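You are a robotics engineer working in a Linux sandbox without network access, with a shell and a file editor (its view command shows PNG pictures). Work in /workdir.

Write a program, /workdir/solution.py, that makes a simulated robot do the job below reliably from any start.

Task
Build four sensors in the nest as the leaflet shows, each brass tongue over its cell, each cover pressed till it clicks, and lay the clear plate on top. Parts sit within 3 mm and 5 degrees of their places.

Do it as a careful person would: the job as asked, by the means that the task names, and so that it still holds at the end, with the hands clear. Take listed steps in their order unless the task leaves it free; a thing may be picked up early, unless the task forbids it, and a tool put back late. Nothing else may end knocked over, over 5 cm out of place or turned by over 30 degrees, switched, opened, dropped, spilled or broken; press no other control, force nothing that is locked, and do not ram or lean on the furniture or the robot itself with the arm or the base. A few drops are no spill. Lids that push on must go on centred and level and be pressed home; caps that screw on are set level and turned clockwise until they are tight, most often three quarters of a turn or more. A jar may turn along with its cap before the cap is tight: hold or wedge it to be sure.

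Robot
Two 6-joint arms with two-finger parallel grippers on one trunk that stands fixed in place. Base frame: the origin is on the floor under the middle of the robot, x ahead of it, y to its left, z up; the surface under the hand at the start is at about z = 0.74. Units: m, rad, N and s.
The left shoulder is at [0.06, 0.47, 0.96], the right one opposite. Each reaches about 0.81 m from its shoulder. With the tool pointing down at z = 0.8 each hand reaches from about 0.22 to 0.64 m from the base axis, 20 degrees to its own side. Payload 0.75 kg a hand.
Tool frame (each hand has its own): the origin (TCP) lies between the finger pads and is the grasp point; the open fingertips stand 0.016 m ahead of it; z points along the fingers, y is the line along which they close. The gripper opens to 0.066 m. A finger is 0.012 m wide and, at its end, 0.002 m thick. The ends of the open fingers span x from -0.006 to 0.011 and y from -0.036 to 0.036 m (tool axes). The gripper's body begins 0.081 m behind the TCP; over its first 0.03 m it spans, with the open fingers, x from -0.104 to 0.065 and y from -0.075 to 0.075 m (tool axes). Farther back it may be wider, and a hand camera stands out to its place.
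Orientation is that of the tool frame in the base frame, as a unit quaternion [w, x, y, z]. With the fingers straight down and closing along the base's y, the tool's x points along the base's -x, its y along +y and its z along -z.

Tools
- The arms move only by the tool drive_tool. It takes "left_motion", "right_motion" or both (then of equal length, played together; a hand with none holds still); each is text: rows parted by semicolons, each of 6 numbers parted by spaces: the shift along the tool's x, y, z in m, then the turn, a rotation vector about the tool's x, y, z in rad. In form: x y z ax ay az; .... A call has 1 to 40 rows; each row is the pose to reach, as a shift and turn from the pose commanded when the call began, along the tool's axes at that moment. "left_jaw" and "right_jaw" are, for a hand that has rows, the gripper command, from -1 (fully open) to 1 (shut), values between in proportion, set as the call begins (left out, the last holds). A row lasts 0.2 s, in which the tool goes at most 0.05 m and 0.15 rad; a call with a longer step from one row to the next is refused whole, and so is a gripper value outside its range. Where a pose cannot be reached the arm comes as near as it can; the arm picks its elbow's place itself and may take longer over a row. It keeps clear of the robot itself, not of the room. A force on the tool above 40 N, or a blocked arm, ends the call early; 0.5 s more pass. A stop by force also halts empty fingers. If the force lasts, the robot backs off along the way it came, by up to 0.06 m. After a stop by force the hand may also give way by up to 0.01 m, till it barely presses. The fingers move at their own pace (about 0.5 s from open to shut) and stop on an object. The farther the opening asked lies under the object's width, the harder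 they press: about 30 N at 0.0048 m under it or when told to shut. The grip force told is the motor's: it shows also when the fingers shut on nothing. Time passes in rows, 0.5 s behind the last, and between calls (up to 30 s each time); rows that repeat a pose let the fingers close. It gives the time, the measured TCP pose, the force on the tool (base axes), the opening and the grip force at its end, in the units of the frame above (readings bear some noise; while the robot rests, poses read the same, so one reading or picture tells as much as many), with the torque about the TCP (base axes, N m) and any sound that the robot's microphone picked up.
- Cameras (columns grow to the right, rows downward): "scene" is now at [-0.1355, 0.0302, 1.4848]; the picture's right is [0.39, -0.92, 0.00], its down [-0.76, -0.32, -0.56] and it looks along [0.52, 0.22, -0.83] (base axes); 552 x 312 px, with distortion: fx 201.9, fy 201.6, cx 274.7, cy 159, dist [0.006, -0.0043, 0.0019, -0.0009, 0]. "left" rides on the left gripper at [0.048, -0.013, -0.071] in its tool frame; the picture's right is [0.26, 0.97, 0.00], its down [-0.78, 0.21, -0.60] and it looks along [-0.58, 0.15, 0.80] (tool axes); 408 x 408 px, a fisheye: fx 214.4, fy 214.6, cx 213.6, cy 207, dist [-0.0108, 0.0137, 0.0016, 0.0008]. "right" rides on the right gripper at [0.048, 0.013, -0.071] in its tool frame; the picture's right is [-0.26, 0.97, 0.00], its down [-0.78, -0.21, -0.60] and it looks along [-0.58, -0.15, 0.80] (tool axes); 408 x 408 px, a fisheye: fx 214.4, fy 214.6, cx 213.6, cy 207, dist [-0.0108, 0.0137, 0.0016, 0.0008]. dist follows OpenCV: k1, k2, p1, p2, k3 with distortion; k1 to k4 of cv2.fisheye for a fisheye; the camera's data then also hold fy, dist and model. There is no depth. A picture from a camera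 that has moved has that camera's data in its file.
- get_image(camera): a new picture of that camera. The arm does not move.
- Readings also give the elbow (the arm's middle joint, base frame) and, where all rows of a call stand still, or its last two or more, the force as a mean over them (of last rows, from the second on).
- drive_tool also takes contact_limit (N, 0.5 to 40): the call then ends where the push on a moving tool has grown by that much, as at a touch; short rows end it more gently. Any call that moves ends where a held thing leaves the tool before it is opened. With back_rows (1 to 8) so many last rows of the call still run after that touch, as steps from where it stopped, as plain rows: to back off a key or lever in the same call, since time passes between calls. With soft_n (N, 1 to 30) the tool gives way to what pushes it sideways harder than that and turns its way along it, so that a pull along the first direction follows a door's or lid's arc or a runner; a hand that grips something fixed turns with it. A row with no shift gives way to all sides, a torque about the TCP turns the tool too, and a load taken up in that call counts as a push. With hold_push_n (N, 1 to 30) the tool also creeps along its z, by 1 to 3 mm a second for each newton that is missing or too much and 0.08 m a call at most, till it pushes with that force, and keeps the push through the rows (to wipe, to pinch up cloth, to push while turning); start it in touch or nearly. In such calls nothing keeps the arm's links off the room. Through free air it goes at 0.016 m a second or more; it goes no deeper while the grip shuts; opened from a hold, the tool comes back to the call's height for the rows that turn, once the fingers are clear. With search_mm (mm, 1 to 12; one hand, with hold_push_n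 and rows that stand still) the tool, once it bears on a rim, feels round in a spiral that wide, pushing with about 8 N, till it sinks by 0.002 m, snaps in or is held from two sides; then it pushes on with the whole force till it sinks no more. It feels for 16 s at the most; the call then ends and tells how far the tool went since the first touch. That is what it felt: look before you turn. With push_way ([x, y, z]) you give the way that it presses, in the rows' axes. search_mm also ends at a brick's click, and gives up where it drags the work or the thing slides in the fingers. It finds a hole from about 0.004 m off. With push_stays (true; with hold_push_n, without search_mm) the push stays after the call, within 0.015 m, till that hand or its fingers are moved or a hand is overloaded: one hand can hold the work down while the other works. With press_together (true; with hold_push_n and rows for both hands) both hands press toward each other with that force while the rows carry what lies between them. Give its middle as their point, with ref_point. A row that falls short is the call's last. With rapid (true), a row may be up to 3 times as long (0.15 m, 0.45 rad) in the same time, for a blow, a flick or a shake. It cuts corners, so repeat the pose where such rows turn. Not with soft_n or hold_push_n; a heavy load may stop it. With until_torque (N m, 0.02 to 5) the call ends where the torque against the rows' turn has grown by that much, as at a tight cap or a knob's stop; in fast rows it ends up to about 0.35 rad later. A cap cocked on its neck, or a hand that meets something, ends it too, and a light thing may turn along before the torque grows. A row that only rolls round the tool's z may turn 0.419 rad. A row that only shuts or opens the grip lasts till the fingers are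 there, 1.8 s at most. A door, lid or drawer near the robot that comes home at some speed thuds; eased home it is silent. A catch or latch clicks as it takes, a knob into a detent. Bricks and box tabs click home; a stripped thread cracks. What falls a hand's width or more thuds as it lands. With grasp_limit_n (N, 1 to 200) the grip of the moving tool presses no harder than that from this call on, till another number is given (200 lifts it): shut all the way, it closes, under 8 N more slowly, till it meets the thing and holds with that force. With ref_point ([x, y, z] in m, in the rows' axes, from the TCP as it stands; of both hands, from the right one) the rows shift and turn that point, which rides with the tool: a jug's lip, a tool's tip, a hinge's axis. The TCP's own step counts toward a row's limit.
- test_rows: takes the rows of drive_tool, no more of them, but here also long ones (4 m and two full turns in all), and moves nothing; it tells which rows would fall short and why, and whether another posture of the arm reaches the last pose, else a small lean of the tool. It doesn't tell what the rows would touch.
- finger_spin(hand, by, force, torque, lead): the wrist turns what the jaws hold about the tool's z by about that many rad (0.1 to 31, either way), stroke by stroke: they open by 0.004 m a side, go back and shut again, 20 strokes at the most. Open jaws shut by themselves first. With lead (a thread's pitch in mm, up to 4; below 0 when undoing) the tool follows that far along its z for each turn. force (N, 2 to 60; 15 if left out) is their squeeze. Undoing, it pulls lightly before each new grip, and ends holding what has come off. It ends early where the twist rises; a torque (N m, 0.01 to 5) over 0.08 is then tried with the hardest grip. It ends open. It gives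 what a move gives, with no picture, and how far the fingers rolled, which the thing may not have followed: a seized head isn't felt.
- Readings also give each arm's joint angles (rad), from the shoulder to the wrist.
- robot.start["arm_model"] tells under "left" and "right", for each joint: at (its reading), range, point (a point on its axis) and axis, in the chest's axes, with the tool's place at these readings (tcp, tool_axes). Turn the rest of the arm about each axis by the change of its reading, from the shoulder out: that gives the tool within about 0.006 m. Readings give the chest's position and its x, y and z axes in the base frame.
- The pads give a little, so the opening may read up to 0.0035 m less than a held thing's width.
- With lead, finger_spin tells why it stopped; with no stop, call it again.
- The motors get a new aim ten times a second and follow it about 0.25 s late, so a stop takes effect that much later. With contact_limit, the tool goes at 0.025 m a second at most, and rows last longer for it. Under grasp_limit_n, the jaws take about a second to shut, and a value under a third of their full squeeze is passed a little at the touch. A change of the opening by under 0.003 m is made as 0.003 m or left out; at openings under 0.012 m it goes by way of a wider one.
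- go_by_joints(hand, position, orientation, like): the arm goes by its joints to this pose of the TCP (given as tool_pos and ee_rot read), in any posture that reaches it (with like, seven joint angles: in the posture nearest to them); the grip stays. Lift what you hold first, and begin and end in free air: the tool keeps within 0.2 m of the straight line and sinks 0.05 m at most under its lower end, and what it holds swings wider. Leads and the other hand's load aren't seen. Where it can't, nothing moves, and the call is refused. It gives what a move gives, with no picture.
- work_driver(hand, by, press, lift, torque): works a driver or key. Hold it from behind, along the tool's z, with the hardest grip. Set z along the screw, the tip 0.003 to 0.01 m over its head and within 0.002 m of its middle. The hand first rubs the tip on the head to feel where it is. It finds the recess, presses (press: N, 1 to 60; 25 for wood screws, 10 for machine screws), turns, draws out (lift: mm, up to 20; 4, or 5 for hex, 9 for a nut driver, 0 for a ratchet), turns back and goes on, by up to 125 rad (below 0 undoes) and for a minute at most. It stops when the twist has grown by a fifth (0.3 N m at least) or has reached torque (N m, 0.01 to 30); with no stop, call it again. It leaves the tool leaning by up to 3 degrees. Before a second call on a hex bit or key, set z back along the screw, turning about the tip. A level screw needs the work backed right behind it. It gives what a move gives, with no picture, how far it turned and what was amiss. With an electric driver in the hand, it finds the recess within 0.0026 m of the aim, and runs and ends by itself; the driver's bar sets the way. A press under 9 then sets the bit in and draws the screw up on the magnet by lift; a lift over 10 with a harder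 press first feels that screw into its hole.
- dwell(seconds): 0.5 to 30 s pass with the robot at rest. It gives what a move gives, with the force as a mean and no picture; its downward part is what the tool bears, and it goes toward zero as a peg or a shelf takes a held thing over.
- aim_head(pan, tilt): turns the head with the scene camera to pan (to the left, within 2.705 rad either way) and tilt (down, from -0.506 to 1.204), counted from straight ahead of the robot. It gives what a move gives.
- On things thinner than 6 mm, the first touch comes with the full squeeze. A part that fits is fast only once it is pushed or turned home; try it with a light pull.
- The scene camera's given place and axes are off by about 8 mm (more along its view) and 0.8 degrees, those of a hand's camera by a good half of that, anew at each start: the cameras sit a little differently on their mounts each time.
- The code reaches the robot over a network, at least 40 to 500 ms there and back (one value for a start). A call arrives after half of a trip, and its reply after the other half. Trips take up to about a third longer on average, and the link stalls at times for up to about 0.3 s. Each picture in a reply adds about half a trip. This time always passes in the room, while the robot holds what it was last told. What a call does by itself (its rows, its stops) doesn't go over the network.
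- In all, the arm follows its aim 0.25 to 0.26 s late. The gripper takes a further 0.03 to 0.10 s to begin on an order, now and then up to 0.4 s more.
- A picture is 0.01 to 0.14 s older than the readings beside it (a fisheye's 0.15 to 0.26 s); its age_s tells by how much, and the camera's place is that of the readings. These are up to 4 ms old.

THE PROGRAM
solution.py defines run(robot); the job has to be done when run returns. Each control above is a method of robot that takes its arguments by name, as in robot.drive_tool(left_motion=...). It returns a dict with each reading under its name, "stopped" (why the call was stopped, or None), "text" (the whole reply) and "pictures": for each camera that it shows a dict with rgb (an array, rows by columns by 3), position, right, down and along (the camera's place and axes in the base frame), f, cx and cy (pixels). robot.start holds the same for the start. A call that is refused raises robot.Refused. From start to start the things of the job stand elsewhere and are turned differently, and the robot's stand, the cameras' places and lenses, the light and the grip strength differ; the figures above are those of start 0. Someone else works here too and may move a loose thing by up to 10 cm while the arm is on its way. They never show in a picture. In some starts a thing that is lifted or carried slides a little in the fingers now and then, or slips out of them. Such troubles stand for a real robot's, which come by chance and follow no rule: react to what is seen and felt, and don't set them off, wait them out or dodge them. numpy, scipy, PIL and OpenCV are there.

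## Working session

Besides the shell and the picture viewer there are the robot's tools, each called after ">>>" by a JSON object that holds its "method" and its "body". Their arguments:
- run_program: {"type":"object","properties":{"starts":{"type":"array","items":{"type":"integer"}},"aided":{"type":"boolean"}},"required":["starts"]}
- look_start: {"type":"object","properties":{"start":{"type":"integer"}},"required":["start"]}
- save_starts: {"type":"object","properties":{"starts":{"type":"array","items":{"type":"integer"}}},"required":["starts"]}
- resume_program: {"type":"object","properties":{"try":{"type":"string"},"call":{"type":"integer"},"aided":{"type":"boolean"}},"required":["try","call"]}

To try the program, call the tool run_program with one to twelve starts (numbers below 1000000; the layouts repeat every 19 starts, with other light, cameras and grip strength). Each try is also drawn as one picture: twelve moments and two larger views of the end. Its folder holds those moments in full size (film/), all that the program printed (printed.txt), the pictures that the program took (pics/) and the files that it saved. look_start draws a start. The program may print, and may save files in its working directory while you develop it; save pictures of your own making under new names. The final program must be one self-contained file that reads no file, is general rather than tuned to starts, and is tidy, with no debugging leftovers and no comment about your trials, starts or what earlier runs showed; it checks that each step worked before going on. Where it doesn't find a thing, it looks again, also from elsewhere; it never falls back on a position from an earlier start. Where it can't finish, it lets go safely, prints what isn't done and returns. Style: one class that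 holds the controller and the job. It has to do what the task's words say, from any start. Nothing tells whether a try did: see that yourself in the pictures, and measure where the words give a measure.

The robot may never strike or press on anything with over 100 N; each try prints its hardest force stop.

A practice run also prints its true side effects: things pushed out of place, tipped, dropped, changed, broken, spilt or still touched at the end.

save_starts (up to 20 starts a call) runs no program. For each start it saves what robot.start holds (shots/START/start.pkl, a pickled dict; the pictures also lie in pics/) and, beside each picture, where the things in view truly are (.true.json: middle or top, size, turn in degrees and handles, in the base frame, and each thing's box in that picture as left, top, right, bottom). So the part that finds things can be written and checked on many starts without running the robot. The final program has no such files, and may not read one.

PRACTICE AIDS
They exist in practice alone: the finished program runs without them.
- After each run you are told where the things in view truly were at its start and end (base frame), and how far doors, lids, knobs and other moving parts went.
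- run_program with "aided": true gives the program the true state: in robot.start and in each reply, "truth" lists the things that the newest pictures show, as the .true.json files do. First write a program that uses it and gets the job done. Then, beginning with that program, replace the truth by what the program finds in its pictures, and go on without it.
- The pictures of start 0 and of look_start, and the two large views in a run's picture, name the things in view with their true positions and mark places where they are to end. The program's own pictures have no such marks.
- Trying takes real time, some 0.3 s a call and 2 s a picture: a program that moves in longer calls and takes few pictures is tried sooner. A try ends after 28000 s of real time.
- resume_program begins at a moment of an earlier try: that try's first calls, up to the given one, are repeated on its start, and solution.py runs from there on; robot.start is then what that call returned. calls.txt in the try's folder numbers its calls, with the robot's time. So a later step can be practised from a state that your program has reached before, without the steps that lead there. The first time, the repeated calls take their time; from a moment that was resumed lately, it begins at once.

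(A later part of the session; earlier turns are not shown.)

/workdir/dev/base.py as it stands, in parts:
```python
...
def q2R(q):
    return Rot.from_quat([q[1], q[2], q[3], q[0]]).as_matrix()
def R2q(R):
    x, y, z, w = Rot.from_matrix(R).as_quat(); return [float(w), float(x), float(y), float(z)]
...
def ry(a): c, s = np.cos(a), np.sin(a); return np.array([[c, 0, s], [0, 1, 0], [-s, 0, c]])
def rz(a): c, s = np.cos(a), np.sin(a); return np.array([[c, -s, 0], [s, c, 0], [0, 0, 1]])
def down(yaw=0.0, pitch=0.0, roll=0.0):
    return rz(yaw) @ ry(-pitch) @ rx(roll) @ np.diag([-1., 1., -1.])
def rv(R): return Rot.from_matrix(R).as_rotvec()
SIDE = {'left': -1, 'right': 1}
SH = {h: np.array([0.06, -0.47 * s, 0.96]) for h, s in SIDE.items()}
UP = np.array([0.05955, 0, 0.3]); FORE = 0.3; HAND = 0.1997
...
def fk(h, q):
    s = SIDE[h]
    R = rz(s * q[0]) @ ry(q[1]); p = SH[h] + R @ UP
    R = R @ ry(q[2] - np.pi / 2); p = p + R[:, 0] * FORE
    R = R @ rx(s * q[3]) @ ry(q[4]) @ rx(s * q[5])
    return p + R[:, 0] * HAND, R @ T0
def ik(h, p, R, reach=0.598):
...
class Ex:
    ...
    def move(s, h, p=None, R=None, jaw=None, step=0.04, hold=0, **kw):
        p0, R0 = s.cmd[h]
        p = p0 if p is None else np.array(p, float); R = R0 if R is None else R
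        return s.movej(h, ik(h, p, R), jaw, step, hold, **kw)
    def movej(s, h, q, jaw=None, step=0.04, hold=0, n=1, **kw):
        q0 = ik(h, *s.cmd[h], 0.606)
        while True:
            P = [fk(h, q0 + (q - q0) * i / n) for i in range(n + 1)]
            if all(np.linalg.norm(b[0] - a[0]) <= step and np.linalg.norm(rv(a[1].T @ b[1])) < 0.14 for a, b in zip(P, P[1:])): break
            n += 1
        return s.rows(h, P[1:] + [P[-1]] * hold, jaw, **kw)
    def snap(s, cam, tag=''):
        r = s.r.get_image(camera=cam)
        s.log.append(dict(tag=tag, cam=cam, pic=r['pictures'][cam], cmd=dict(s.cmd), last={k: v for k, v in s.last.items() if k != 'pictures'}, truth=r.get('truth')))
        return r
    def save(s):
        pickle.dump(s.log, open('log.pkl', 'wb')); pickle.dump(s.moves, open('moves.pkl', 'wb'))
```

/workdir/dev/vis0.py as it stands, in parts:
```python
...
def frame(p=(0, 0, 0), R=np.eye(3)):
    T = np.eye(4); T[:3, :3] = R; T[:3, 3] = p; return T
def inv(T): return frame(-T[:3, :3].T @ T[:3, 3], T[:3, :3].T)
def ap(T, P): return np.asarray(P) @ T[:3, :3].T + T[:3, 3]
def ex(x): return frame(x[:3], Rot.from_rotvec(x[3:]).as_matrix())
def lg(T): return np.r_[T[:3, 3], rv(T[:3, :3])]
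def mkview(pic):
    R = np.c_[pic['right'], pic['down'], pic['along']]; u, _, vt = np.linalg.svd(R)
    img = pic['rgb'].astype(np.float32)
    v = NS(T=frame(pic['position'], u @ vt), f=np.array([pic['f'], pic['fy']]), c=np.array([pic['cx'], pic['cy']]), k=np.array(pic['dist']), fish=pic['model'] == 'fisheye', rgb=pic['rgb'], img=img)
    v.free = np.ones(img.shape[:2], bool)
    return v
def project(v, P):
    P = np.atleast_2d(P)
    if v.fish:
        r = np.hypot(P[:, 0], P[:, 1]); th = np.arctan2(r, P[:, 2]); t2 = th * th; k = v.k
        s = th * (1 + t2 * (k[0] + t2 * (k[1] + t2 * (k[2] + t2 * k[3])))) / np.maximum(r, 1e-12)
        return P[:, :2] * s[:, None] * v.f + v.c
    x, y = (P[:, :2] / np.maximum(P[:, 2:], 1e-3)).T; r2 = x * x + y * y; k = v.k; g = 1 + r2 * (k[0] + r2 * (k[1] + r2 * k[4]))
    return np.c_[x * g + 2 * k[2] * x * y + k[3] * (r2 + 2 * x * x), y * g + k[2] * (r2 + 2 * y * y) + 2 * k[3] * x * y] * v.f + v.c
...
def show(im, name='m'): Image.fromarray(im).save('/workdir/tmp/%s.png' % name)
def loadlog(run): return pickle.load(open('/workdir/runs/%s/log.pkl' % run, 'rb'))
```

View /workdir/tmp/m.png

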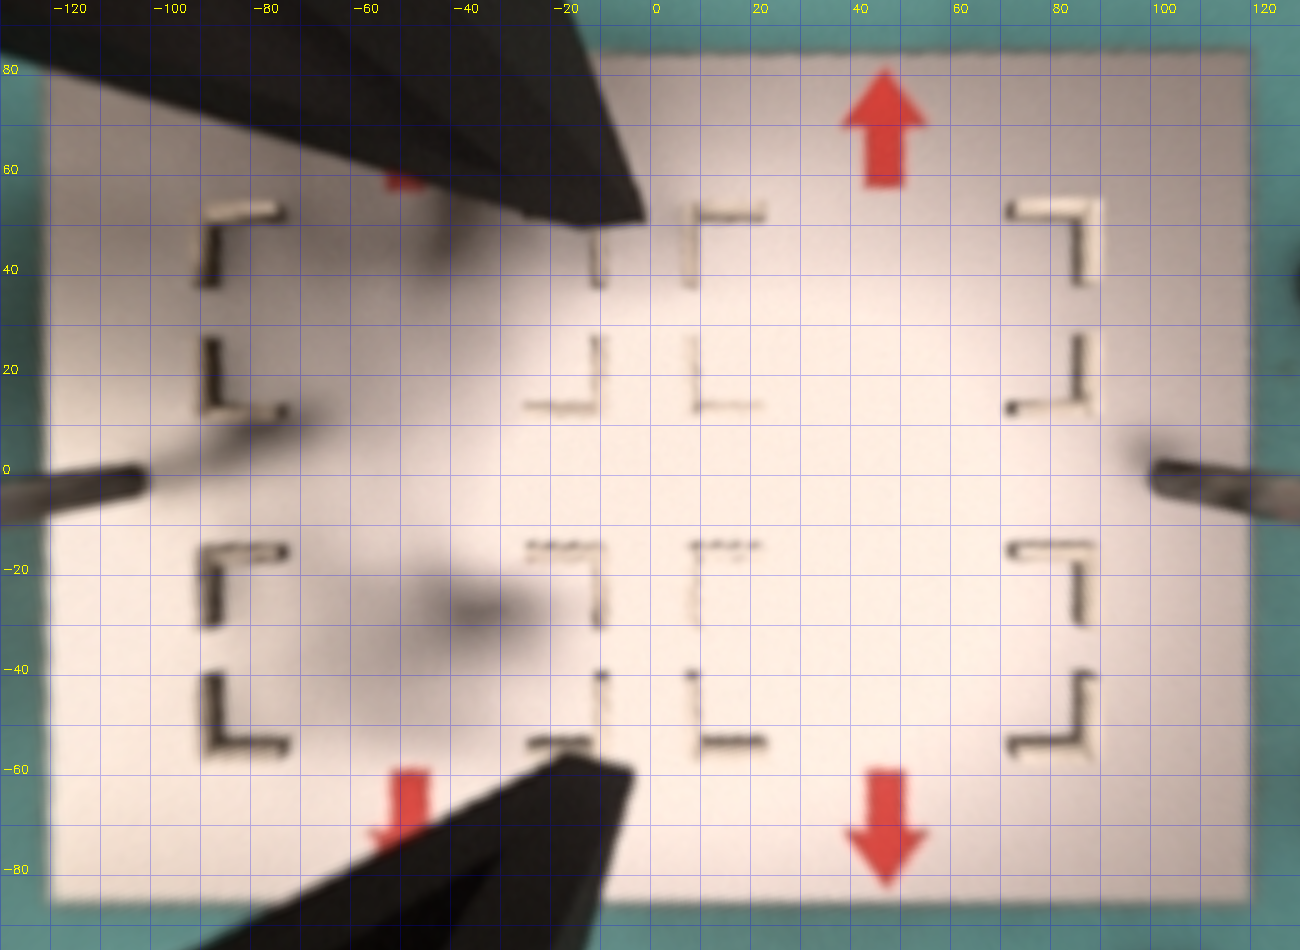

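```bash
cd /workdir; cat > dev/vis1.py <<'EOF'
from vis0 import *
COUNTS = {'on': None, 'i': 0}
def nsamp(L, ds):
    n = np.maximum(1, np.round(L / ds)).astype(int)
    if COUNTS['on'] is not None:
        i = COUNTS['i']; COUNTS['i'] += 1
        if i < len(COUNTS['on']): return COUNTS['on'][i]
        COUNTS['on'].append(n)
    return n
def unit(v): return v / np.maximum(np.linalg.norm(v, axis=-1, keepdims=True), 1e-12)
def oblong(w, d, r=0.0, n=4):
    if not r: return np.array([[w, d], [-w, d], [-w, -d], [w, -d]]) / 2
    a = np.linspace(0, np.pi / 2, n + 1)
    return np.concatenate([c + r * np.c_[np.cos(a + k * np.pi / 2), np.sin(a + k * np.pi / 2)] for k, c in enumerate(oblong(w - 2 * r, d - 2 * r))])
def circle(r, n=24):
    a = np.arange(n) * 2 * np.pi / n; return r * (1 + 3.3 / n ** 2) * np.c_[np.cos(a), np.sin(a)]
def lift(xy, z): return np.c_[xy, np.full(len(xy), z)]
def strokes(A, B, N1, N2, sharp, w, ds, tint=(0, 0, 0)):
    L = np.linalg.norm(B - A, axis=1); n = nsamp(L, ds); i = np.repeat(np.arange(len(A)), n)
    t = (np.arange(len(i)) - np.repeat(np.cumsum(n) - n, n) + 0.5) / n[i]
    return dict(P=A[i] + (B - A)[i] * t[:, None], D=unit(B - A)[i], N1=N1[i], N2=N2[i], crease=(sharp * np.ones(len(A)))[i] * w, rim=np.full(len(i), w * 1.0), len=(L / n)[i], tint=np.tile(np.array(tint, float), (len(i), 1)))
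def loft(rings, T=np.eye(4), w=1.0, crease=0.5, ds=0.002, hides=True):
    V = np.array([ap(T, r) for r in rings]); W = np.roll(V, -1, 1)
    S = unit(np.cross(W[1:] - V[:-1], V[1:] - W[:-1]))
    caps = [unit(np.cross(V[k], W[k]).sum(0)) for k in (0, -1)]
    F = np.concatenate([np.tile(-caps[0], (1, V.shape[1], 1)), S, np.tile(caps[1], (1, V.shape[1], 1))])
    A, B, N1, N2 = (np.concatenate([a.reshape(-1, 3), b.reshape(-1, 3)]) for a, b in ((V, V[:-1]), (W, V[1:]), (F[:-1], S), (F[1:], np.roll(S, 1, 1))))
    e = strokes(A, B, N1, N2, ((N1 * N2).sum(1) < 0.8) * crease, w, ds)
    N = np.concatenate([S.reshape(-1, 3), [-caps[0], caps[1]]])
    e['solids'] = [np.c_[N, -(V.reshape(-1, 3) @ N.T).max(0)]] if hides else []
    e['verts'] = V.reshape(-1, 3)
    return e
def prism(xy, z0, z1, T=np.eye(4), **kw): return loft([lift(xy, z0), lift(xy, z1)], T, **kw)
def decal(xy, z, T=np.eye(4), w=1.0, ds=0.002, tint=(0, 0, 0)):
    A = ap(T, lift(xy, z)); N = np.tile(T[:3, 2], (len(A), 1))
    e = strokes(A, np.roll(A, -1, 0), N, N, 1.0, w, ds, tint); e['solids'] = []; e['verts'] = A
    return e
def join(parts):
    m = NS(solids=sum((p['solids'] for p in parts), []), **{k: np.concatenate([p[k] for p in parts]) for k in parts[0] if k != 'solids'})
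    m.part = np.concatenate([np.full(len(p['P']), i) for i, p in enumerate(parts)])
    return m
def hidden(P, eye, solids, eps=0.0004):
    out = np.zeros(len(P), bool); L = np.linalg.norm(eye - P, axis=1); U = (eye - P) / L[:, None]
    for H in solids:
        d = P @ H[:, :3].T + H[:, 3] + 0.00005; u = U @ H[:, :3].T
        t = -d / np.where(np.abs(u) < 1e-9, 1e-9, u)
        enter = np.maximum(np.where(u < 0, t, 0).max(1), 0); leave = np.minimum(np.where(u >= 0, t, 9).min(1), L)
        out |= leave - enter > eps
    return out
def moved(solids, T):
    Ti = inv(T); return [H @ Ti for H in solids]
def visible(v, m, Tco, others=()):
    """Tco: model in the camera frame; others: solids in the camera frame."""
    eye = inv(Tco)[:3, 3]; to = eye - m.P
    a, b = (m.N1 * to).sum(1) > 0, (m.N2 * to).sum(1) > 0
    w = np.where(a != b, m.rim, (a & b) * m.crease)
    i = np.flatnonzero(w > 0)
    Pc = ap(Tco, m.P[i]); uv = project(v, Pc); px = np.round(uv).astype(int); H, W = v.free.shape
    ok = (px[:, 0] > 2) & (px[:, 0] < W - 3) & (px[:, 1] > 2) & (px[:, 1] < H - 3) & (Pc[:, 2] > 0.005)
    ok[ok] = v.free[px[ok, 1], px[ok, 0]]; i = i[ok]
    i = i[~hidden(m.P[i], eye, m.solids + moved(others, inv(Tco)))]
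    return i, w[i]
def normals(v, m, Tco, i):
    Pc = ap(Tco, m.P[i]); uv = project(v, Pc)
    t = (project(v, Pc + m.D[i] @ Tco[:3, :3].T * 1e-4) - uv) * 1e4
    return Pc, uv, unit(t)[:, ::-1] * [-1, 1], np.linalg.norm(t, axis=1) * m.len[i]
MIX = np.array([[1, 1, 1], [1.5, -1.5, 0], [0.75, 0.75, -1.5]], np.float32) / np.array([[3], [1], [1]], np.float32)
def prep(v):
    g = cv2.GaussianBlur(v.img, (0, 0), 0.6)
    v.gx = cv2.Sobel(g, cv2.CV_32F, 1, 0, scale=1 / 8); v.gy = cv2.Sobel(g, cv2.CV_32F, 0, 1, scale=1 / 8)
    if v.fish:
        Y, X = np.mgrid[:g.shape[0], :g.shape[1]]; v.free &= np.hypot(X - v.c[0], Y - v.c[1]) < 232
    return v
def profiles(v, uv, n, tint, reach):
    s = np.arange(-reach - 0.5, reach + 0.75, 0.5)
    X = (uv[:, None] + s[:, None] * n[:, None]).astype(np.float32)
    gx, gy = (cv2.remap(g, X[..., 0], X[..., 1], cv2.INTER_CUBIC) for g in (v.gx, v.gy))
    d = gx * n[:, :1, None] + gy * n[:, 1:, None]; t = gy * n[:, :1, None] - gx * n[:, 1:, None]
    size = np.linalg.norm(d @ MIX.T, axis=2); across = np.linalg.norm(t @ MIX.T, axis=2)
    e = np.where(tint.any(1)[:, None], np.maximum((d * tint[:, None]).sum(2), 0), size)
    return s, e, size ** 2 / (size ** 2 + 2 * across ** 2 + 1e-6)
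def match(v, m, Tco, i, w, reach):
    Pc, uv, n, px = normals(v, m, Tco, i)
    s, e, al = profiles(v, uv, n, m.tint[i], reach)
    mid = e[:, 1:-1]; peak = (mid >= e[:, :-2]) & (mid > e[:, 2:])
    good = mid / (mid + 6) * al[:, 1:-1] * peak * (mid > 1.5)
    k = (good * np.exp(-(s[1:-1] / reach) ** 2)).argmax(1); r = np.arange(len(i))
    a, b, c = e[r, k], e[r, k + 1], e[r, k + 2]
    off = s[k + 1] + 0.25 * np.clip((a - c) / np.minimum(a - 2 * b + c, -1e-6), -1, 1)
    return Pc, uv, n, off, good[r, k], w * np.minimum(px, 4) / 3
def jac(v, Pc, uv, n):
    return np.stack([((project(v, Pc + d) - uv) * n).sum(1) * 1e5 for d in np.eye(3) * 1e-5], 1)
def fit(v, m, Tco, reaches=(8, 6, 4, 3, 2, 2), sig=(0.02, 0.02, 0.02, 0.1, 0.1, 0.1), others=(), T0=None):
    T0 = Tco if T0 is None else T0; Wp = np.diag(1 / np.array(sig) ** 2)
    for reach in reaches:
        i, w = visible(v, m, Tco, others)
        if len(i) < 6: return NS(T=Tco, score=0, n=0, rms=9, cov=np.eye(6))
        Pc, uv, n, off, good, w = match(v, m, Tco, i, w, reach)
        g = jac(v, Pc, uv, n) @ Tco[:3, :3]; J = np.c_[g, np.cross(m.P[i], g)]
        x = np.zeros(6); x0 = lg(inv(T0) @ Tco)
        for k in range(5):
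            res = off - J @ x; c = max(0.5, reach / (1.5 + k))
            ww = w * good / (1 + (res / c) ** 2) ** 2 / max(0.5, reach / 4) ** 2
            A = J.T @ (J * ww[:, None]) + Wp; x = np.linalg.solve(A, J.T @ (ww * off) - Wp @ x0)
        Tco = Tco @ ex(x)
    res = off - J @ x; hit = good * np.exp(-res ** 2 / 0.8)
    return NS(T=Tco, score=(w * hit).sum() / w.sum(), n=w.sum(), rms=np.sqrt((ww * res ** 2).sum() / max(ww.sum(), 1e-9)), cov=np.linalg.inv(A), i=i, hit=hit, res=res, w=w)
def overlay(v, items, s=3, crop=None, rot=True, others=(), bright=1.0):
    im = cv2.resize(np.clip(v.img * bright, 0, 255).astype(np.uint8), None, fx=s, fy=s, interpolation=cv2.INTER_CUBIC)
    for k, (m, T) in enumerate(items):
        i, w = visible(v, m, T, others)
        for u in (project(v, ap(T, m.P[i])) + 0.5) * s - 0.5:
            cv2.circle(im, (int(u[0] * 16), int(u[1] * 16)), 16, [(255, 0, 255), (255, 255, 0), (0, 255, 0), (0, 160, 255)][k % 4], -1, cv2.LINE_AA, 4)
    if crop is not None:
        c, r = crop; im = cv2.getRectSubPix(im, (int(2 * r * s), int(2 * r * s)), (float(int(c[0] * s)), float(int(c[1] * s))))
    return np.ascontiguousarray(im[::-1, ::-1]) if rot else im
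def tile(ims, cols):
    ims = list(ims) + [np.zeros_like(ims[0])] * (-len(ims) % cols)
    return np.vstack([np.hstack(ims[i:i + cols]) for i in range(0, len(ims), cols)])
def bundle(build, par, views, Ts, free, reaches=(3, 2, 2), intr=False, sig=0.003, posesig=None, others=None):
    """fit named model parameters and one pose per view"""
    par = dict(par); Ts = list(Ts); p0 = np.array([par[k] for k in free])
    for reach in reaches:
        COUNTS.update(on=[], i=0); m = build(NS(**par)); dP = []
        for k in free:
            COUNTS['i'] = 0; dP.append((build(NS(**{**par, k: par[k] + 1e-5})).P - m.P) / 1e-5)
        COUNTS['on'] = None; dP = np.array(dP).reshape(len(free), len(m.P), 3)
        nf = len(free) + 6 * intr; N = nf + 6 * len(views); Js, offs, ws = [], [], []
        for a, (v, T) in enumerate(zip(views, Ts)):
            i, w = visible(v, m, T, others[a] if others else ()); Pc, uv, n, off, good, w = match(v, m, T, i, w, reach)
            g = jac(v, Pc, uv, n) @ T[:3, :3]; J = np.zeros((len(i), N))
            J[:, :len(free)] = np.einsum('kij,ij->ik', dP[:, i], g)
            if intr:
                d = uv - v.c; th2 = np.arctan2(np.hypot(*Pc[:, :2].T), Pc[:, 2]) ** 2; dn = (d * n).sum(1)
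                J[:, len(free):nf] = np.c_[d[:, 0] * n[:, 0], d[:, 1] * n[:, 1], n * 100, dn * th2, dn * th2 ** 2]
            J[:, nf + 6 * a:nf + 6 * a + 6] = np.c_[g, np.cross(m.P[i], g)]
            Js.append(J); offs.append(off); ws.append(w * good)
        J, off, w = np.vstack(Js), np.concatenate(offs), np.concatenate(ws); x = np.zeros(N)
        W = np.r_[np.full(len(free), 1 / sig ** 2), np.full(nf - len(free), 1 / 0.02 ** 2), np.tile(1 / np.array(posesig or [.01] * 3 + [.1] * 3) ** 2, len(views))]
        x0 = np.r_[[par[k] for k in free] - p0, np.zeros(N - len(free))]
        for k in range(6):
            res = off - J @ x; ww = w / (1 + (res / max(0.5, reach / (1.5 + k))) ** 2) ** 2 * 4
            A = J.T @ (J * ww[:, None]) + np.diag(W); x = np.linalg.solve(A, J.T @ (ww * off) - W * x0)
        for j, k in enumerate(free): par[k] += x[j]
        if intr:
            y = x[len(free):nf]
            for v in views: v.f = v.f * (1 + y[:2]); v.c = v.c + y[2:4] * 100; v.k = v.k + [y[4], y[5], 0, 0]
        Ts = [T @ ex(x[nf + 6 * a:nf + 6 * a + 6]) for a, T in enumerate(Ts)]
    sd = np.sqrt(np.diag(np.linalg.inv(A)))
    print('rms %.3f' % np.sqrt((ww * res ** 2).sum() / ww.sum()), ' '.join('%s=%.2f(%.2f)' % (k, par[k] * 1e3, sd[j] * 1e3) for j, k in enumerate(free)))
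    if intr: print(views[0].f, views[0].c, views[0].k, sd[len(free):nf])
    return par, Ts
EOF
cat > dev/mdl.py <<'EOF'
from vis1 import *
NEST = dict(t=0.012, ax=0.0475, a0=0.058, a1=0.070, a2=0.082, aw=0.004, ah=0.009, px=0.104, pr=0.003, ph=0.044, cx=0.0475, cy=0.033, ix=0.0375, iy=0.0185, bt=0.003, bh=0.003, lx=0.013, ly=0.013)
def nest(p):
    parts = [prism(oblong(0.24, 0.17), -p.t, 0, ds=0.003, crease=1.0)]
    for sx in (-1, 1):
        parts.append(prism(circle(p.pr, 12), 0, p.ph, frame([sx * p.px, 0, 0]), w=0.5))
        for sy in (-1, 1):
            Rz = rz(0 if sy > 0 else np.pi)
            parts.append(decal(np.array([[p.aw, p.a0], [p.aw, p.a1], [p.ah, p.a1], [0, p.a2], [-p.ah, p.a1], [-p.aw, p.a1], [-p.aw, p.a0]]), 0.0001, frame([sx * p.ax, 0, 0], Rz), w=2, tint=(-1, 1, 0)))
            for a, b in oblong(2, 2):
                c = np.array([sx * p.cx + a * p.ix, sy * p.cy + b * p.iy])
                parts.append(prism(oblong(p.lx + p.bt, p.bt) + c + [a * (p.bt - p.lx) / 2, b * p.bt / 2], 0, p.bh, w=0.5))
                parts.append(prism(oblong(p.bt, p.ly + p.bt) + c + [a * p.bt / 2, b * (p.bt - p.ly) / 2], 0, p.bh, w=0.5))
    return join(parts)
EOF
cd dev; cat > t1.py <<'EOF'
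from mdl import *
L=loadlog('004_start0'); V=[prep(mkview(l['pic'])) for l in L]
mx=np.sort(np.array([v.img.max(2) for v in V]),0)[-3]
free=cv2.erode((mx>60).astype(np.uint8),np.ones((7,7)))>0
for v in V: v.free&=free
m=nest(NS(**NEST)); Tn=frame([0.457,0.038,0.763],rz(np.radians(-88)))
Ts=[];rng=np.random.default_rng(0)
for l,v in zip(L,V):
    T=inv(v.T)@Tn; t=time.time()
    best=max((fit(v,m,T@ex(rng.normal(size=6)*[.004,.004,.003,.03,.03,.02]*(k>0)),(16,12,8,6,4,3,2,2),T0=T) for k in range(4)),key=lambda r:r.score*r.n)
    Ts.append(best.T); print('%.2f %d %.2f'%(best.score,best.n,best.rms),end=' | ')
par,Ts=bundle(nest,NEST,V,Ts,list(NEST),(3,2,2,2,1.5,1.5))
for l,v,T in zip(L,V,Ts):
    Tc=Tn@inv(T); E=Tc@inv(v.T); tcp=np.array(l['last']['left_tool_pos'])
    print(np.round(np.delete(l['last']['left_joint angles'],2),2),'tcp err',np.round((ap(E,tcp)-tcp)*1e3,1),'cam',np.round((Tc-v.T)[:3,3]*1e3,1),'rot',np.round(np.degrees(rv(E[:3,:3])),2),'tool',np.round(np.degrees(q2R(l['last']['left_ee_rot']).T@rv(E[:3,:3])),2))
m=nest(NS(**par))
show(tile([overlay(V[i],[(m,Ts[i])],2) for i in (1,4)],2))
bundle(nest,par,V,Ts,list(NEST),(2,1.5,1.5),intr=True)
EOF
time python3 t1.py
```

```text
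0.42 570 0.21 | 0.44 732 0.22 | 0.41 498 0.23 | 0.43 606 0.23 | 0.39 626 0.26 | 0.43 557 0.23 | 0.50 602 0.23 | 0.48 686 0.22 | 0.48 690 0.25 | 0.48 620 0.25 | 0.48 565 0.27 | 0.53 653 0.23 | 0.55 541 0.20 | 0.44 524 0.23 | rms 0.202 t=0.12(0.11) ax=47.51(0.03) a0=57.87(0.05) a1=69.54(0.07) a2=81.72(0.10) aw=3.85(0.03) ah=9.33(0.10) px=102.97(0.08) pr=3.64(0.05) ph=41.07(0.23) cx=47.52(0.03) cy=33.36(0.02) ix=36.82(0.03) iy=17.64(0.03) bt=3.47(0.04) bh=5.31(0.06) lx=12.95(0.08) ly=12.97(0.08)
[0.95 0.67 1.15 0.   1.34 0.96] tcp err [ -6.1 -11.5  -2.8] cam [-11.6 -11.2  -6.8] rot [ 0.43 -4.38 -0.89] tool [-0.42 -4.4   0.8 ]
[0.88 0.79 1.1  0.   1.28 0.88] tcp err [ -6.7 -11.   -3.8] cam [-12.5 -10.9  -7.8] rot [ 0.68 -4.46 -1.12] tool [-0.67 -4.49  1.01]
[0.85 0.52 1.45 0.   1.22 0.05] tcp err [-6.8 -8.4 -3.8] cam [-12.   -7.9  -7.1] rot [ 0.37 -4.56 -1.28] tool [-3.57 -2.93  1.14]
[0.82 0.68 1.29 0.   1.19 0.02] tcp err [-7.6 -8.4 -3.7] cam [-12.6  -8.   -6.9] rot [ 0.53 -4.43 -1.29] tool [-3.58 -2.71  1.19]
[ 0.72  0.67  1.31  0.    1.21 -0.87] tcp err [-5.8 -5.8 -3.8] cam [-10.   -6.6  -4. ] rot [ 0.83 -4.16 -1.34] tool [-4.16  0.97  1.22]
[ 0.83  0.43  1.81 -0.01  0.64  0.04] tcp err [ -8.7 -13.   -3.9] cam [-11.  -10.5  -8. ] rot [-0.31 -4.03 -2.25] tool [-1.99 -3.03  2.87]
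[0.9  1.05 0.54 0.   1.57 1.7 ] tcp err [ -6.1 -10.6  -3.1] cam [-11.2 -11.8  -5.8] rot [ 1.01 -4.2  -0.04] tool [ 2.3  -3.65 -0.06]
[0.85 1.06 0.56 0.   1.56 2.44] tcp err [-3.3 -9.1 -3.2] cam [ -8.1 -10.5  -3.3] rot [ 1.1  -3.81 -0.13] tool [ 3.83 -1.03  0.01]
[0.66 0.74 1.24 0.48 0.92 2.02] tcp err [-4.9 -7.8 -5.3] cam [ -9.6 -11.1  -5.1] rot [ 2.11 -3.04 -0.87] tool [ 2.4  -2.06  2.12]
[0.66 0.72 1.1  0.44 1.08 2.1 ] tcp err [-4.6 -7.  -4.7] cam [-9.4 -9.9 -4.4] rot [ 1.93 -3.19 -0.31] tool [ 2.78 -1.88  1.66]
[ 0.66  0.83  0.97  0.    1.37 -1.73] tcp err [-3.6 -3.4 -4.1] cam [-7.4 -5.2 -1.8] rot [ 1.18 -3.39 -0.71] tool [-1.45  3.3   0.64]
[ 0.81  0.79  1.12 -0.25  1.09 -2.19] tcp err [-2.4 -8.9  1.5] cam [ -6.5 -10.5   2.9] rot [ 0.59 -3.12 -1.71] tool [-0.02  3.19  1.68]
[ 0.88  0.62  1.32 -0.48  0.97 -2.  ] tcp err [ -4.  -12.5   4.9] cam [ -7.9 -12.9   5.3] rot [ 0.11 -2.9  -2.13] tool [-0.94  2.96  1.81]
[0.84 0.9  0.76 0.01 1.91 0.03] tcp err [-8.9 -6.8 -5.9] cam [-16.3  -8.3  -7.9] rot [ 1.11 -5.02 -0.32] tool [-4.14 -2.66 -1.52]
rms 0.198 t=0.11(0.11) ax=47.57(0.03) a0=57.95(0.05) a1=69.60(0.07) a2=81.77(0.10) aw=3.85(0.03) ah=9.36(0.10) px=103.01(0.08) pr=3.64(0.05) ph=41.16(0.24) cx=47.55(0.03) cy=33.40(0.03) ix=36.85(0.03) iy=17.66(0.03) bt=3.46(0.04) bh=5.38(0.06) lx=12.96(0.08) ly=12.98(0.08)
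[215.7535 216.0975] [213.373 206.226] [-0.0093  0.0137  0.0016  0.0008] [0.0017 0.002  0.0039 0.0043 0.0026 0.0021]
real	0m12.145s
user	0m12.885s
sys	0m0.487s
```

View /workdir/tmp/m.png

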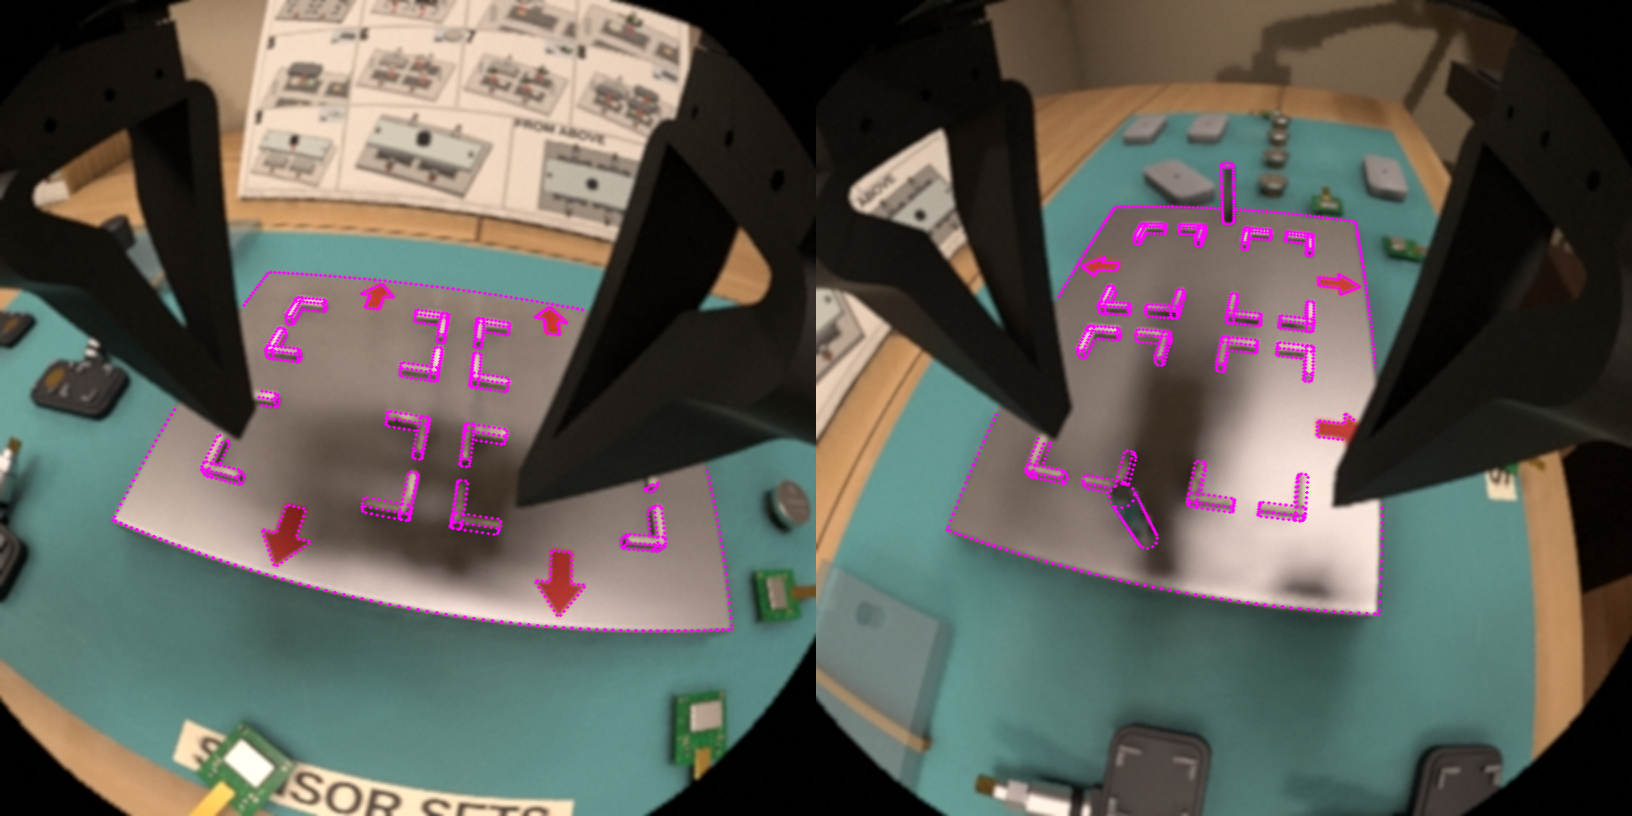

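```bash
cd /workdir/dev; cat >> t1.py <<'EOF'
pickle.dump([(l['last'],l['cmd'],mkview(l['pic']).T,T) for l,T in zip(L,Ts)],open('/workdir/tmp/t1.pkl','wb'))
EOF
python3 t1.py >/dev/null; cat > t2.py <<'EOF'
from vis0 import *
D=pickle.load(open('/workdir/tmp/t1.pkl','rb')); h='left'
def T(q): return frame(*fk(h,q))
Q=np.array([np.delete(d[0]['left_joint angles'],2) for d in D])
Ms=np.array([lg(inv(T(q))@d[2]) for q,d in zip(Q,D)]); print('mount',Ms.mean(0),'sd',Ms.std(0)*1e3)
Ms2=np.array([lg(inv(frame(d[0]['left_tool_pos'],q2R(d[0]['left_ee_rot'])))@d[2]) for q,d in zip(Q,D)]); print('mount',Ms2.mean(0),'sd',Ms2.std(0)*1e3)
M=ex(Ms.mean(0))
Qc=np.array([ik(h,(d[2]@inv(M))[:3,3],(d[2]@inv(M))[:3,:3],.61) for d in D]); print('q from cam - q',(Qc-Q).std(0)*1e3)
Qcmd=np.array([ik(h,*d[1][h],.61) for d in D]); print(np.round((Qcmd-Q)*1e3))
def grav(q):
    def U(q):
        p,R=fk(h,q); w=p-R[:,2]*HAND; e=SH[h]+ry(q[1])@UP
        return 0.8*(e[2]*.5)+0.9*(e[2]+w[2])/2+0.9*(w[2]+R[2,2]*0.08-R[2,0]*0.01)
    return -9.81*np.array([(U(q+d)-U(q-d))/2e-4 for d in np.eye(6)*1e-4])
G=np.array([grav(q) for q in Q]); print(G.mean(0),G.std(0))
Tn=frame([0.457,0.038,0.763],rz(np.radians(-88)))
for useq,flex,back in ((Q,0,0),(Qc,0,0),(Q,1,0),(Qc,1,0),(Q,1,1)):
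    S=np.sign(Qcmd-Q+np.array([0,.024,.008,0,.004,0]))
    def res(x,pr=True):
        r=[]
        for q,g,s,d in zip(useq,G,S,D):
            Tc=T(q+x[:6]+flex*x[18:24]*g+back*x[24:30]*s)@M@ex(x[6:12])
            e=lg(inv(d[3])@inv(Tc)@Tn@ex(x[12:18])); r.append(e/np.array([3e-4]*3+[2e-3]*3))
        r=np.array(r)
        return np.r_[r.ravel(),x[:6]/.05,x[6:9]/.003,x[9:12]/.007,x[12:18]/[.0004,.0004,.004,.001,.001,.006],x[18:24]/.02,x[24:]/.01] if pr else r*np.array([3e-4]*3+[2e-3]*3)
    r=least_squares(res,np.zeros(30)); x=r.x*1e3
    print('off',x[:6].round(1),'cam',x[6:12].round(1),'nest',x[12:18].round(1),'flex',x[18:24].round(1),'back',x[24:].round(1)); print('  rms',(res(r.x,False).std(0)*1e3).round(2))
EOF
python3 t2.py
```

```text
mount [ 0.0481 -0.0128 -0.071  -0.545  -0.4184  1.2634] sd [0.637  0.6373 0.4505 1.4357 1.1259 0.7564]
mount [ 0.0482 -0.0128 -0.0711 -0.544  -0.4185  1.2635] sd [0.5333 0.6456 0.1825 1.4821 0.7296 0.8555]
q from cam - q [0.5917 1.211  1.4468 0.948  1.2857 1.1798]
[[  1.  -7. -22.  -0.   5.  -6.]
 [ -2.  -8. -17.  -0.  -2.  -7.]
 [ -4. -32.  -1.  -0.  -3.  -7.]
 [ -2.  -6. -20.  -0.  -4.  -3.]
 [ -3. -37.  -2.  -2.   0.  -8.]
 [  6. -34.   3.  -3.  -2.  10.]
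 [  5. -14.  -9.  -0.  -2.   7.]
 [ -2. -36.  10.  -0.  -4.  10.]
 [ -1. -38.   0.   7.  -5.  -4.]
 [ -1. -37. -23.  -4.   3.  12.]
 [  4. -14. -12.  -2.  -2.  -5.]
 [  5. -38.  -1.  -3.  -3.  -2.]
 [  4. -38.   0.  -3.   1.   5.]
 [ -6. -12. -14.   4.   1.   4.]]
[ 0.      9.0539  3.785   0.0027  0.0316 -0.0003] [0.     0.7484 0.1361 0.1026 0.1035 0.0021]
off [ 37.4   8.7 -13.9 -63.3 -26.2  16.8] cam [-1.5 -3.2 -0.9 -8.8  0.7  0.6] nest [  3.4   3.1   2.1  -3.    2.7 -22.2] flex [0. 0. 0. 0. 0. 0.] back [0. 0. 0. 0. 0. 0.]
  rms [0.77 0.56 0.54 3.25 2.89 0.99]
off [ 36.6   7.5 -13.2 -64.6 -24.4  17.9] cam [-1.7 -3.1 -1.2 -8.9  0.4  0.4] nest [  3.3   3.    2.7  -2.    3.5 -20.8] flex [0. 0. 0. 0. 0. 0.] back [0. 0. 0. 0. 0. 0.]
  rms [0.66 0.53 0.49 3.32 2.84 1.39]
off [ 37.4 -18.5  -1.1 -63.2 -20.4  17.9] cam [-1.6 -2.6 -1.7 -8.3  0.5  0.5] nest [  1.9   1.9   8.7  -2.4   1.9 -21. ] flex [  0.    1.2  -0.9  17.1 -21.7  -2.9] back [0. 0. 0. 0. 0. 0.]
  rms [0.61 0.45 0.62 3.05 2.99 1.93]
off [ 36.7 -14.4  -0.2 -64.4 -19.6  18.7] cam [-1.7 -2.6 -1.7 -8.6  0.3  0.3] nest [  2.1   2.    8.1  -1.6   2.8 -19.7] flex [ -0.    1.   -1.3  15.2 -19.9  -4.3] back [0. 0. 0. 0. 0. 0.]
  rms [0.55 0.41 0.57 3.11 3.03 2.34]
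off [ 37.2 -18.5  -5.8 -63.6 -18.7  15.8] cam [-1.5 -2.7 -1.6 -8.5  0.6  0.5] nest [  1.8   1.8   9.4  -2.3   1.8 -22.8] flex [ -0.    1.1   0.3  14.8 -19.3  -3.3] back [ 0.3  0.3  0.1 -0.8 -0.9  0.3]
  rms [0.57 0.4  0.58 3.03 2.98 2.13]
```

```bash
cd /workdir
cat dev/base.py > solution.py; cat >> solution.py <<'EOF'

def run(robot):
    e = Ex(robot); e.verbose = False
    OFF = {'left': np.array([0.0374, 0.0087, -0.0139, -0.0633, -0.0262, 0.0168]) - [0.022, 0, 0, 0, 0, 0], 'right': np.zeros(6)}
    SAG = np.array([0, 0.021, 0.008, 0, 0.003, 0])
    def goto(h, p, R, **kw):
        q = ik(h, np.array(p), R, 0.585)
        if q is None or abs(q[5]) > 2.95 or abs(q[4]) > 2: return False
        e.movej(h, q - OFF[h] - SAG, hold=2, **kw); return True
    for h, y in (('left', 0.45), ('right', -0.45)):
        p, R = np.array([0.40, y, 0.95]), down(0)
        e.last = robot.go_by_joints(hand=h, position=list(p), orientation=R2q(R)); e.cmd[h] = (p, R)
    for h, s in SIDE.items():
        goto(h, [0.47, -0.40 * s, 0.90], down(-0.6 * s, -0.3))
        for j in (-1, -0.5, -0.1, 0.25, 0.6, 1):
            e.move(h, jaw=j, hold=4); e.snap(h, 'jaw')
        goto(h, [0.55, -0.1 * s, 0.90], down(0.5 * s, 0.5))
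        for j in (1, 0.6, 0.25, -0.1, -0.5, -1):
            e.move(h, jaw=j, hold=4); e.snap(h, 'jaw')
        goto(h, [0.40, -0.45 * s, 0.95], down(0))
    def orbit(h, c, tag, zmin, views):
        az = np.arctan2(c[1] - SH[h][1], c[0] - SH[h][0])
        for yaw, pitch, d in views:
            R = down(az + yaw, pitch); al = R @ np.array([-0.577, -0.153 * SIDE[h], 0.802])
            p = np.array(c) - al * d; p = p - al / -al[2] * max(0, zmin - p[2])
            if goto(h, p, R): e.snap(h, tag)
        p, R = e.cmd[h]; e.move(h, p + [0, 0, 0.05]) if ik(h, p + [0, 0, 0.05], R) is not None else 0
    W = [(-2.7, -0.4, .03), (-2.0, 0, .03), (-1.2, 0, .03), (-0.4, 0.25, .03), (0, -0.45, .03), (0.5, 0.1, .03), (1.3, 0, .03), (2.1, 0, .03), (2.8, 0, .03)]
    orbit('right', [0.44, 0.0, 0.765], 'nest', 0.86, [(y, p, 0.1) for y, p, d in W])
    for c, tag in (([0.516, -0.276, 0.757], 'cover'), ([0.44, -0.254, 0.762], 'cell'), ([0.394, -0.13, 0.755], 'module')):
        goto('right', [c[0] - 0.03, c[1] - 0.03, 0.88], down(2.0))
        orbit('right', c, tag, 0.805 if tag != 'module' else 0.815, W[::-1] if tag != 'cell' else W)
    goto('right', [0.40, -0.45, 0.95], down(0))
    for c, tag in (([0.347, 0.238, 0.76], 'shell'), ([0.56, 0.31, 0.775], 'plate')):
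        goto('left', [c[0] - 0.03, c[1] + 0.03, 0.88], down(-2.0))
        orbit('left', c, tag, 0.80 if tag == 'shell' else 0.835, W)
    goto('left', [0.42, 0.25, 0.95], down(0))
    goto('left', [0.42, 0.05, 0.93], down(0))
    R = down(1.3, 0.95); al = R @ np.array([-0.577, -0.153, 0.802])
    goto('right', np.array([0.42, 0.05, 0.94]) - al * 0.2, R)
    goto('right', np.array([0.42, 0.05, 0.94]) - al * 0.12, R)
    for yaw in (-0.45, 0.35, 1.1, 1.9, -1.25, -2.0):
        goto('left', [0.42, 0.05, 0.93], down(yaw)); e.snap('right', 'hand')
    e.save()
EOF
```

```text
(no output)
```

>>> {"method": "run_program", "body": {"starts": [0]}}

```text
start 0: the program ran to its end; ended at 254 s after 180 calls; force stops 0; side effects: none; picture: runs/005_start0/film.png
truly, at the start (base frame, m): sensor nest middle [0.457, 0.038, 0.779], turned -88.0 degrees; sensor shell middle [0.347, 0.238, 0.763], turned -92.0 degrees; button cell middle [0.437, -0.138, 0.761], turned -88.0 degrees; radio module middle [0.394, -0.13, 0.755], turned 93.0 degrees; sensor shell middle [0.322, 0.389, 0.763], turned 139.0 degrees; button cell middle [0.439, -0.196, 0.761], turned -88.0 degrees; radio module middle [0.298, 0.075, 0.755], turned -21.0 degrees; sensor shell middle [0.452, 0.243, 0.763], turned -86.0 degrees; button cell middle [0.44, -0.254, 0.761], turned -88.0 degrees; radio module middle [0.334, -0.077, 0.755], turned 4.0 degrees; sensor shell middle [0.447, 0.388, 0.763], turned 90.0 degrees; button cell middle [0.442, -0.312, 0.761], turned -88.0 degrees; radio module middle [0.461, -0.352, 0.755], turned -172.0 degrees; weight plate middle [0.56, 0.31, 0.776], turned -88.0 degrees; snap cover middle [0.513, -0.134, 0.757], turned -48.0 degrees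; snap cover middle [0.516, -0.276, 0.757], turned -88.0 degrees
truly, at the end (base frame, m): sensor nest middle [0.457, 0.038, 0.779], turned -88.0 degrees; sensor shell middle [0.347, 0.238, 0.763], turned -92.0 degrees; button cell middle [0.437, -0.138, 0.761], turned -88.0 degrees; radio module middle [0.394, -0.13, 0.755], turned 93.0 degrees; sensor shell middle [0.322, 0.389, 0.763], turned 139.0 degrees; button cell middle [0.439, -0.196, 0.761], turned -88.0 degrees; radio module middle [0.298, 0.075, 0.755], turned -21.0 degrees; sensor shell middle [0.452, 0.243, 0.763], turned -86.0 degrees; button cell middle [0.44, -0.254, 0.761], turned -88.0 degrees; radio module middle [0.334, -0.077, 0.755], turned 4.0 degrees; sensor shell middle [0.447, 0.388, 0.763], turned 90.0 degrees; button cell middle [0.442, -0.312, 0.761], turned -88.0 degrees; radio module middle [0.461, -0.352, 0.755], turned -172.0 degrees; weight plate middle [0.56, 0.31, 0.776], turned -88.0 degrees; snap cover middle [0.513, -0.134, 0.757], turned -48.0 degrees; snap cover middle [0.516, -0.276, 0.757], turned -88.0 degrees
```

```bash
cd /workdir/dev; python3 - <<'EOF'
from vis0 import *
L=loadlog('005_start0')
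from collections import Counter
print([(i,l['tag'],l['cam'][0]) for i,l in enumerate(L) if i==0 or (l['tag'],l['cam'])!=(L[i-1]['tag'],L[i-1]['cam'])],len(L))
print([l['last'][l['cam']+'_finger_gap'] for l in L[:24]])
H=[l for l in L if l['tag']=='hand']
def g(im): return (255*(im/255.)**0.55).astype(np.uint8)
ims=[cv2.resize(g(l['pic']['rgb'][::-1,::-1]),None,fx=1.5,fy=1.5,interpolation=cv2.INTER_CUBIC) for l in H]
show(np.vstack([np.hstack(ims[:3]),np.hstack(ims[3:6])]))
ims=[cv2.resize(g(L[i]['pic']['rgb'][::-1,::-1]),None,fx=1.5,fy=1.5,interpolation=cv2.INTER_CUBIC) for i in (0,3,5)]
show(np.hstack(ims),'m2')
EOF
```

```text
[(0, 'jaw', 'l'), (12, 'jaw', 'r'), (24, 'nest', 'r'), (28, 'cover', 'r'), (37, 'cell', 'r'), (46, 'module', 'r'), (55, 'shell', 'l'), (64, 'plate', 'l'), (72, 'hand', 'r')] 78
[0.0659, 0.05, 0.036, 0.0248, 0.013, 0.0, 0.0, 0.013, 0.0248, 0.036, 0.049, 0.0659, 0.0659, 0.05, 0.036, 0.0248, 0.013, 0.0, 0.0, 0.013, 0.0248, 0.036, 0.049, 0.0659]
```

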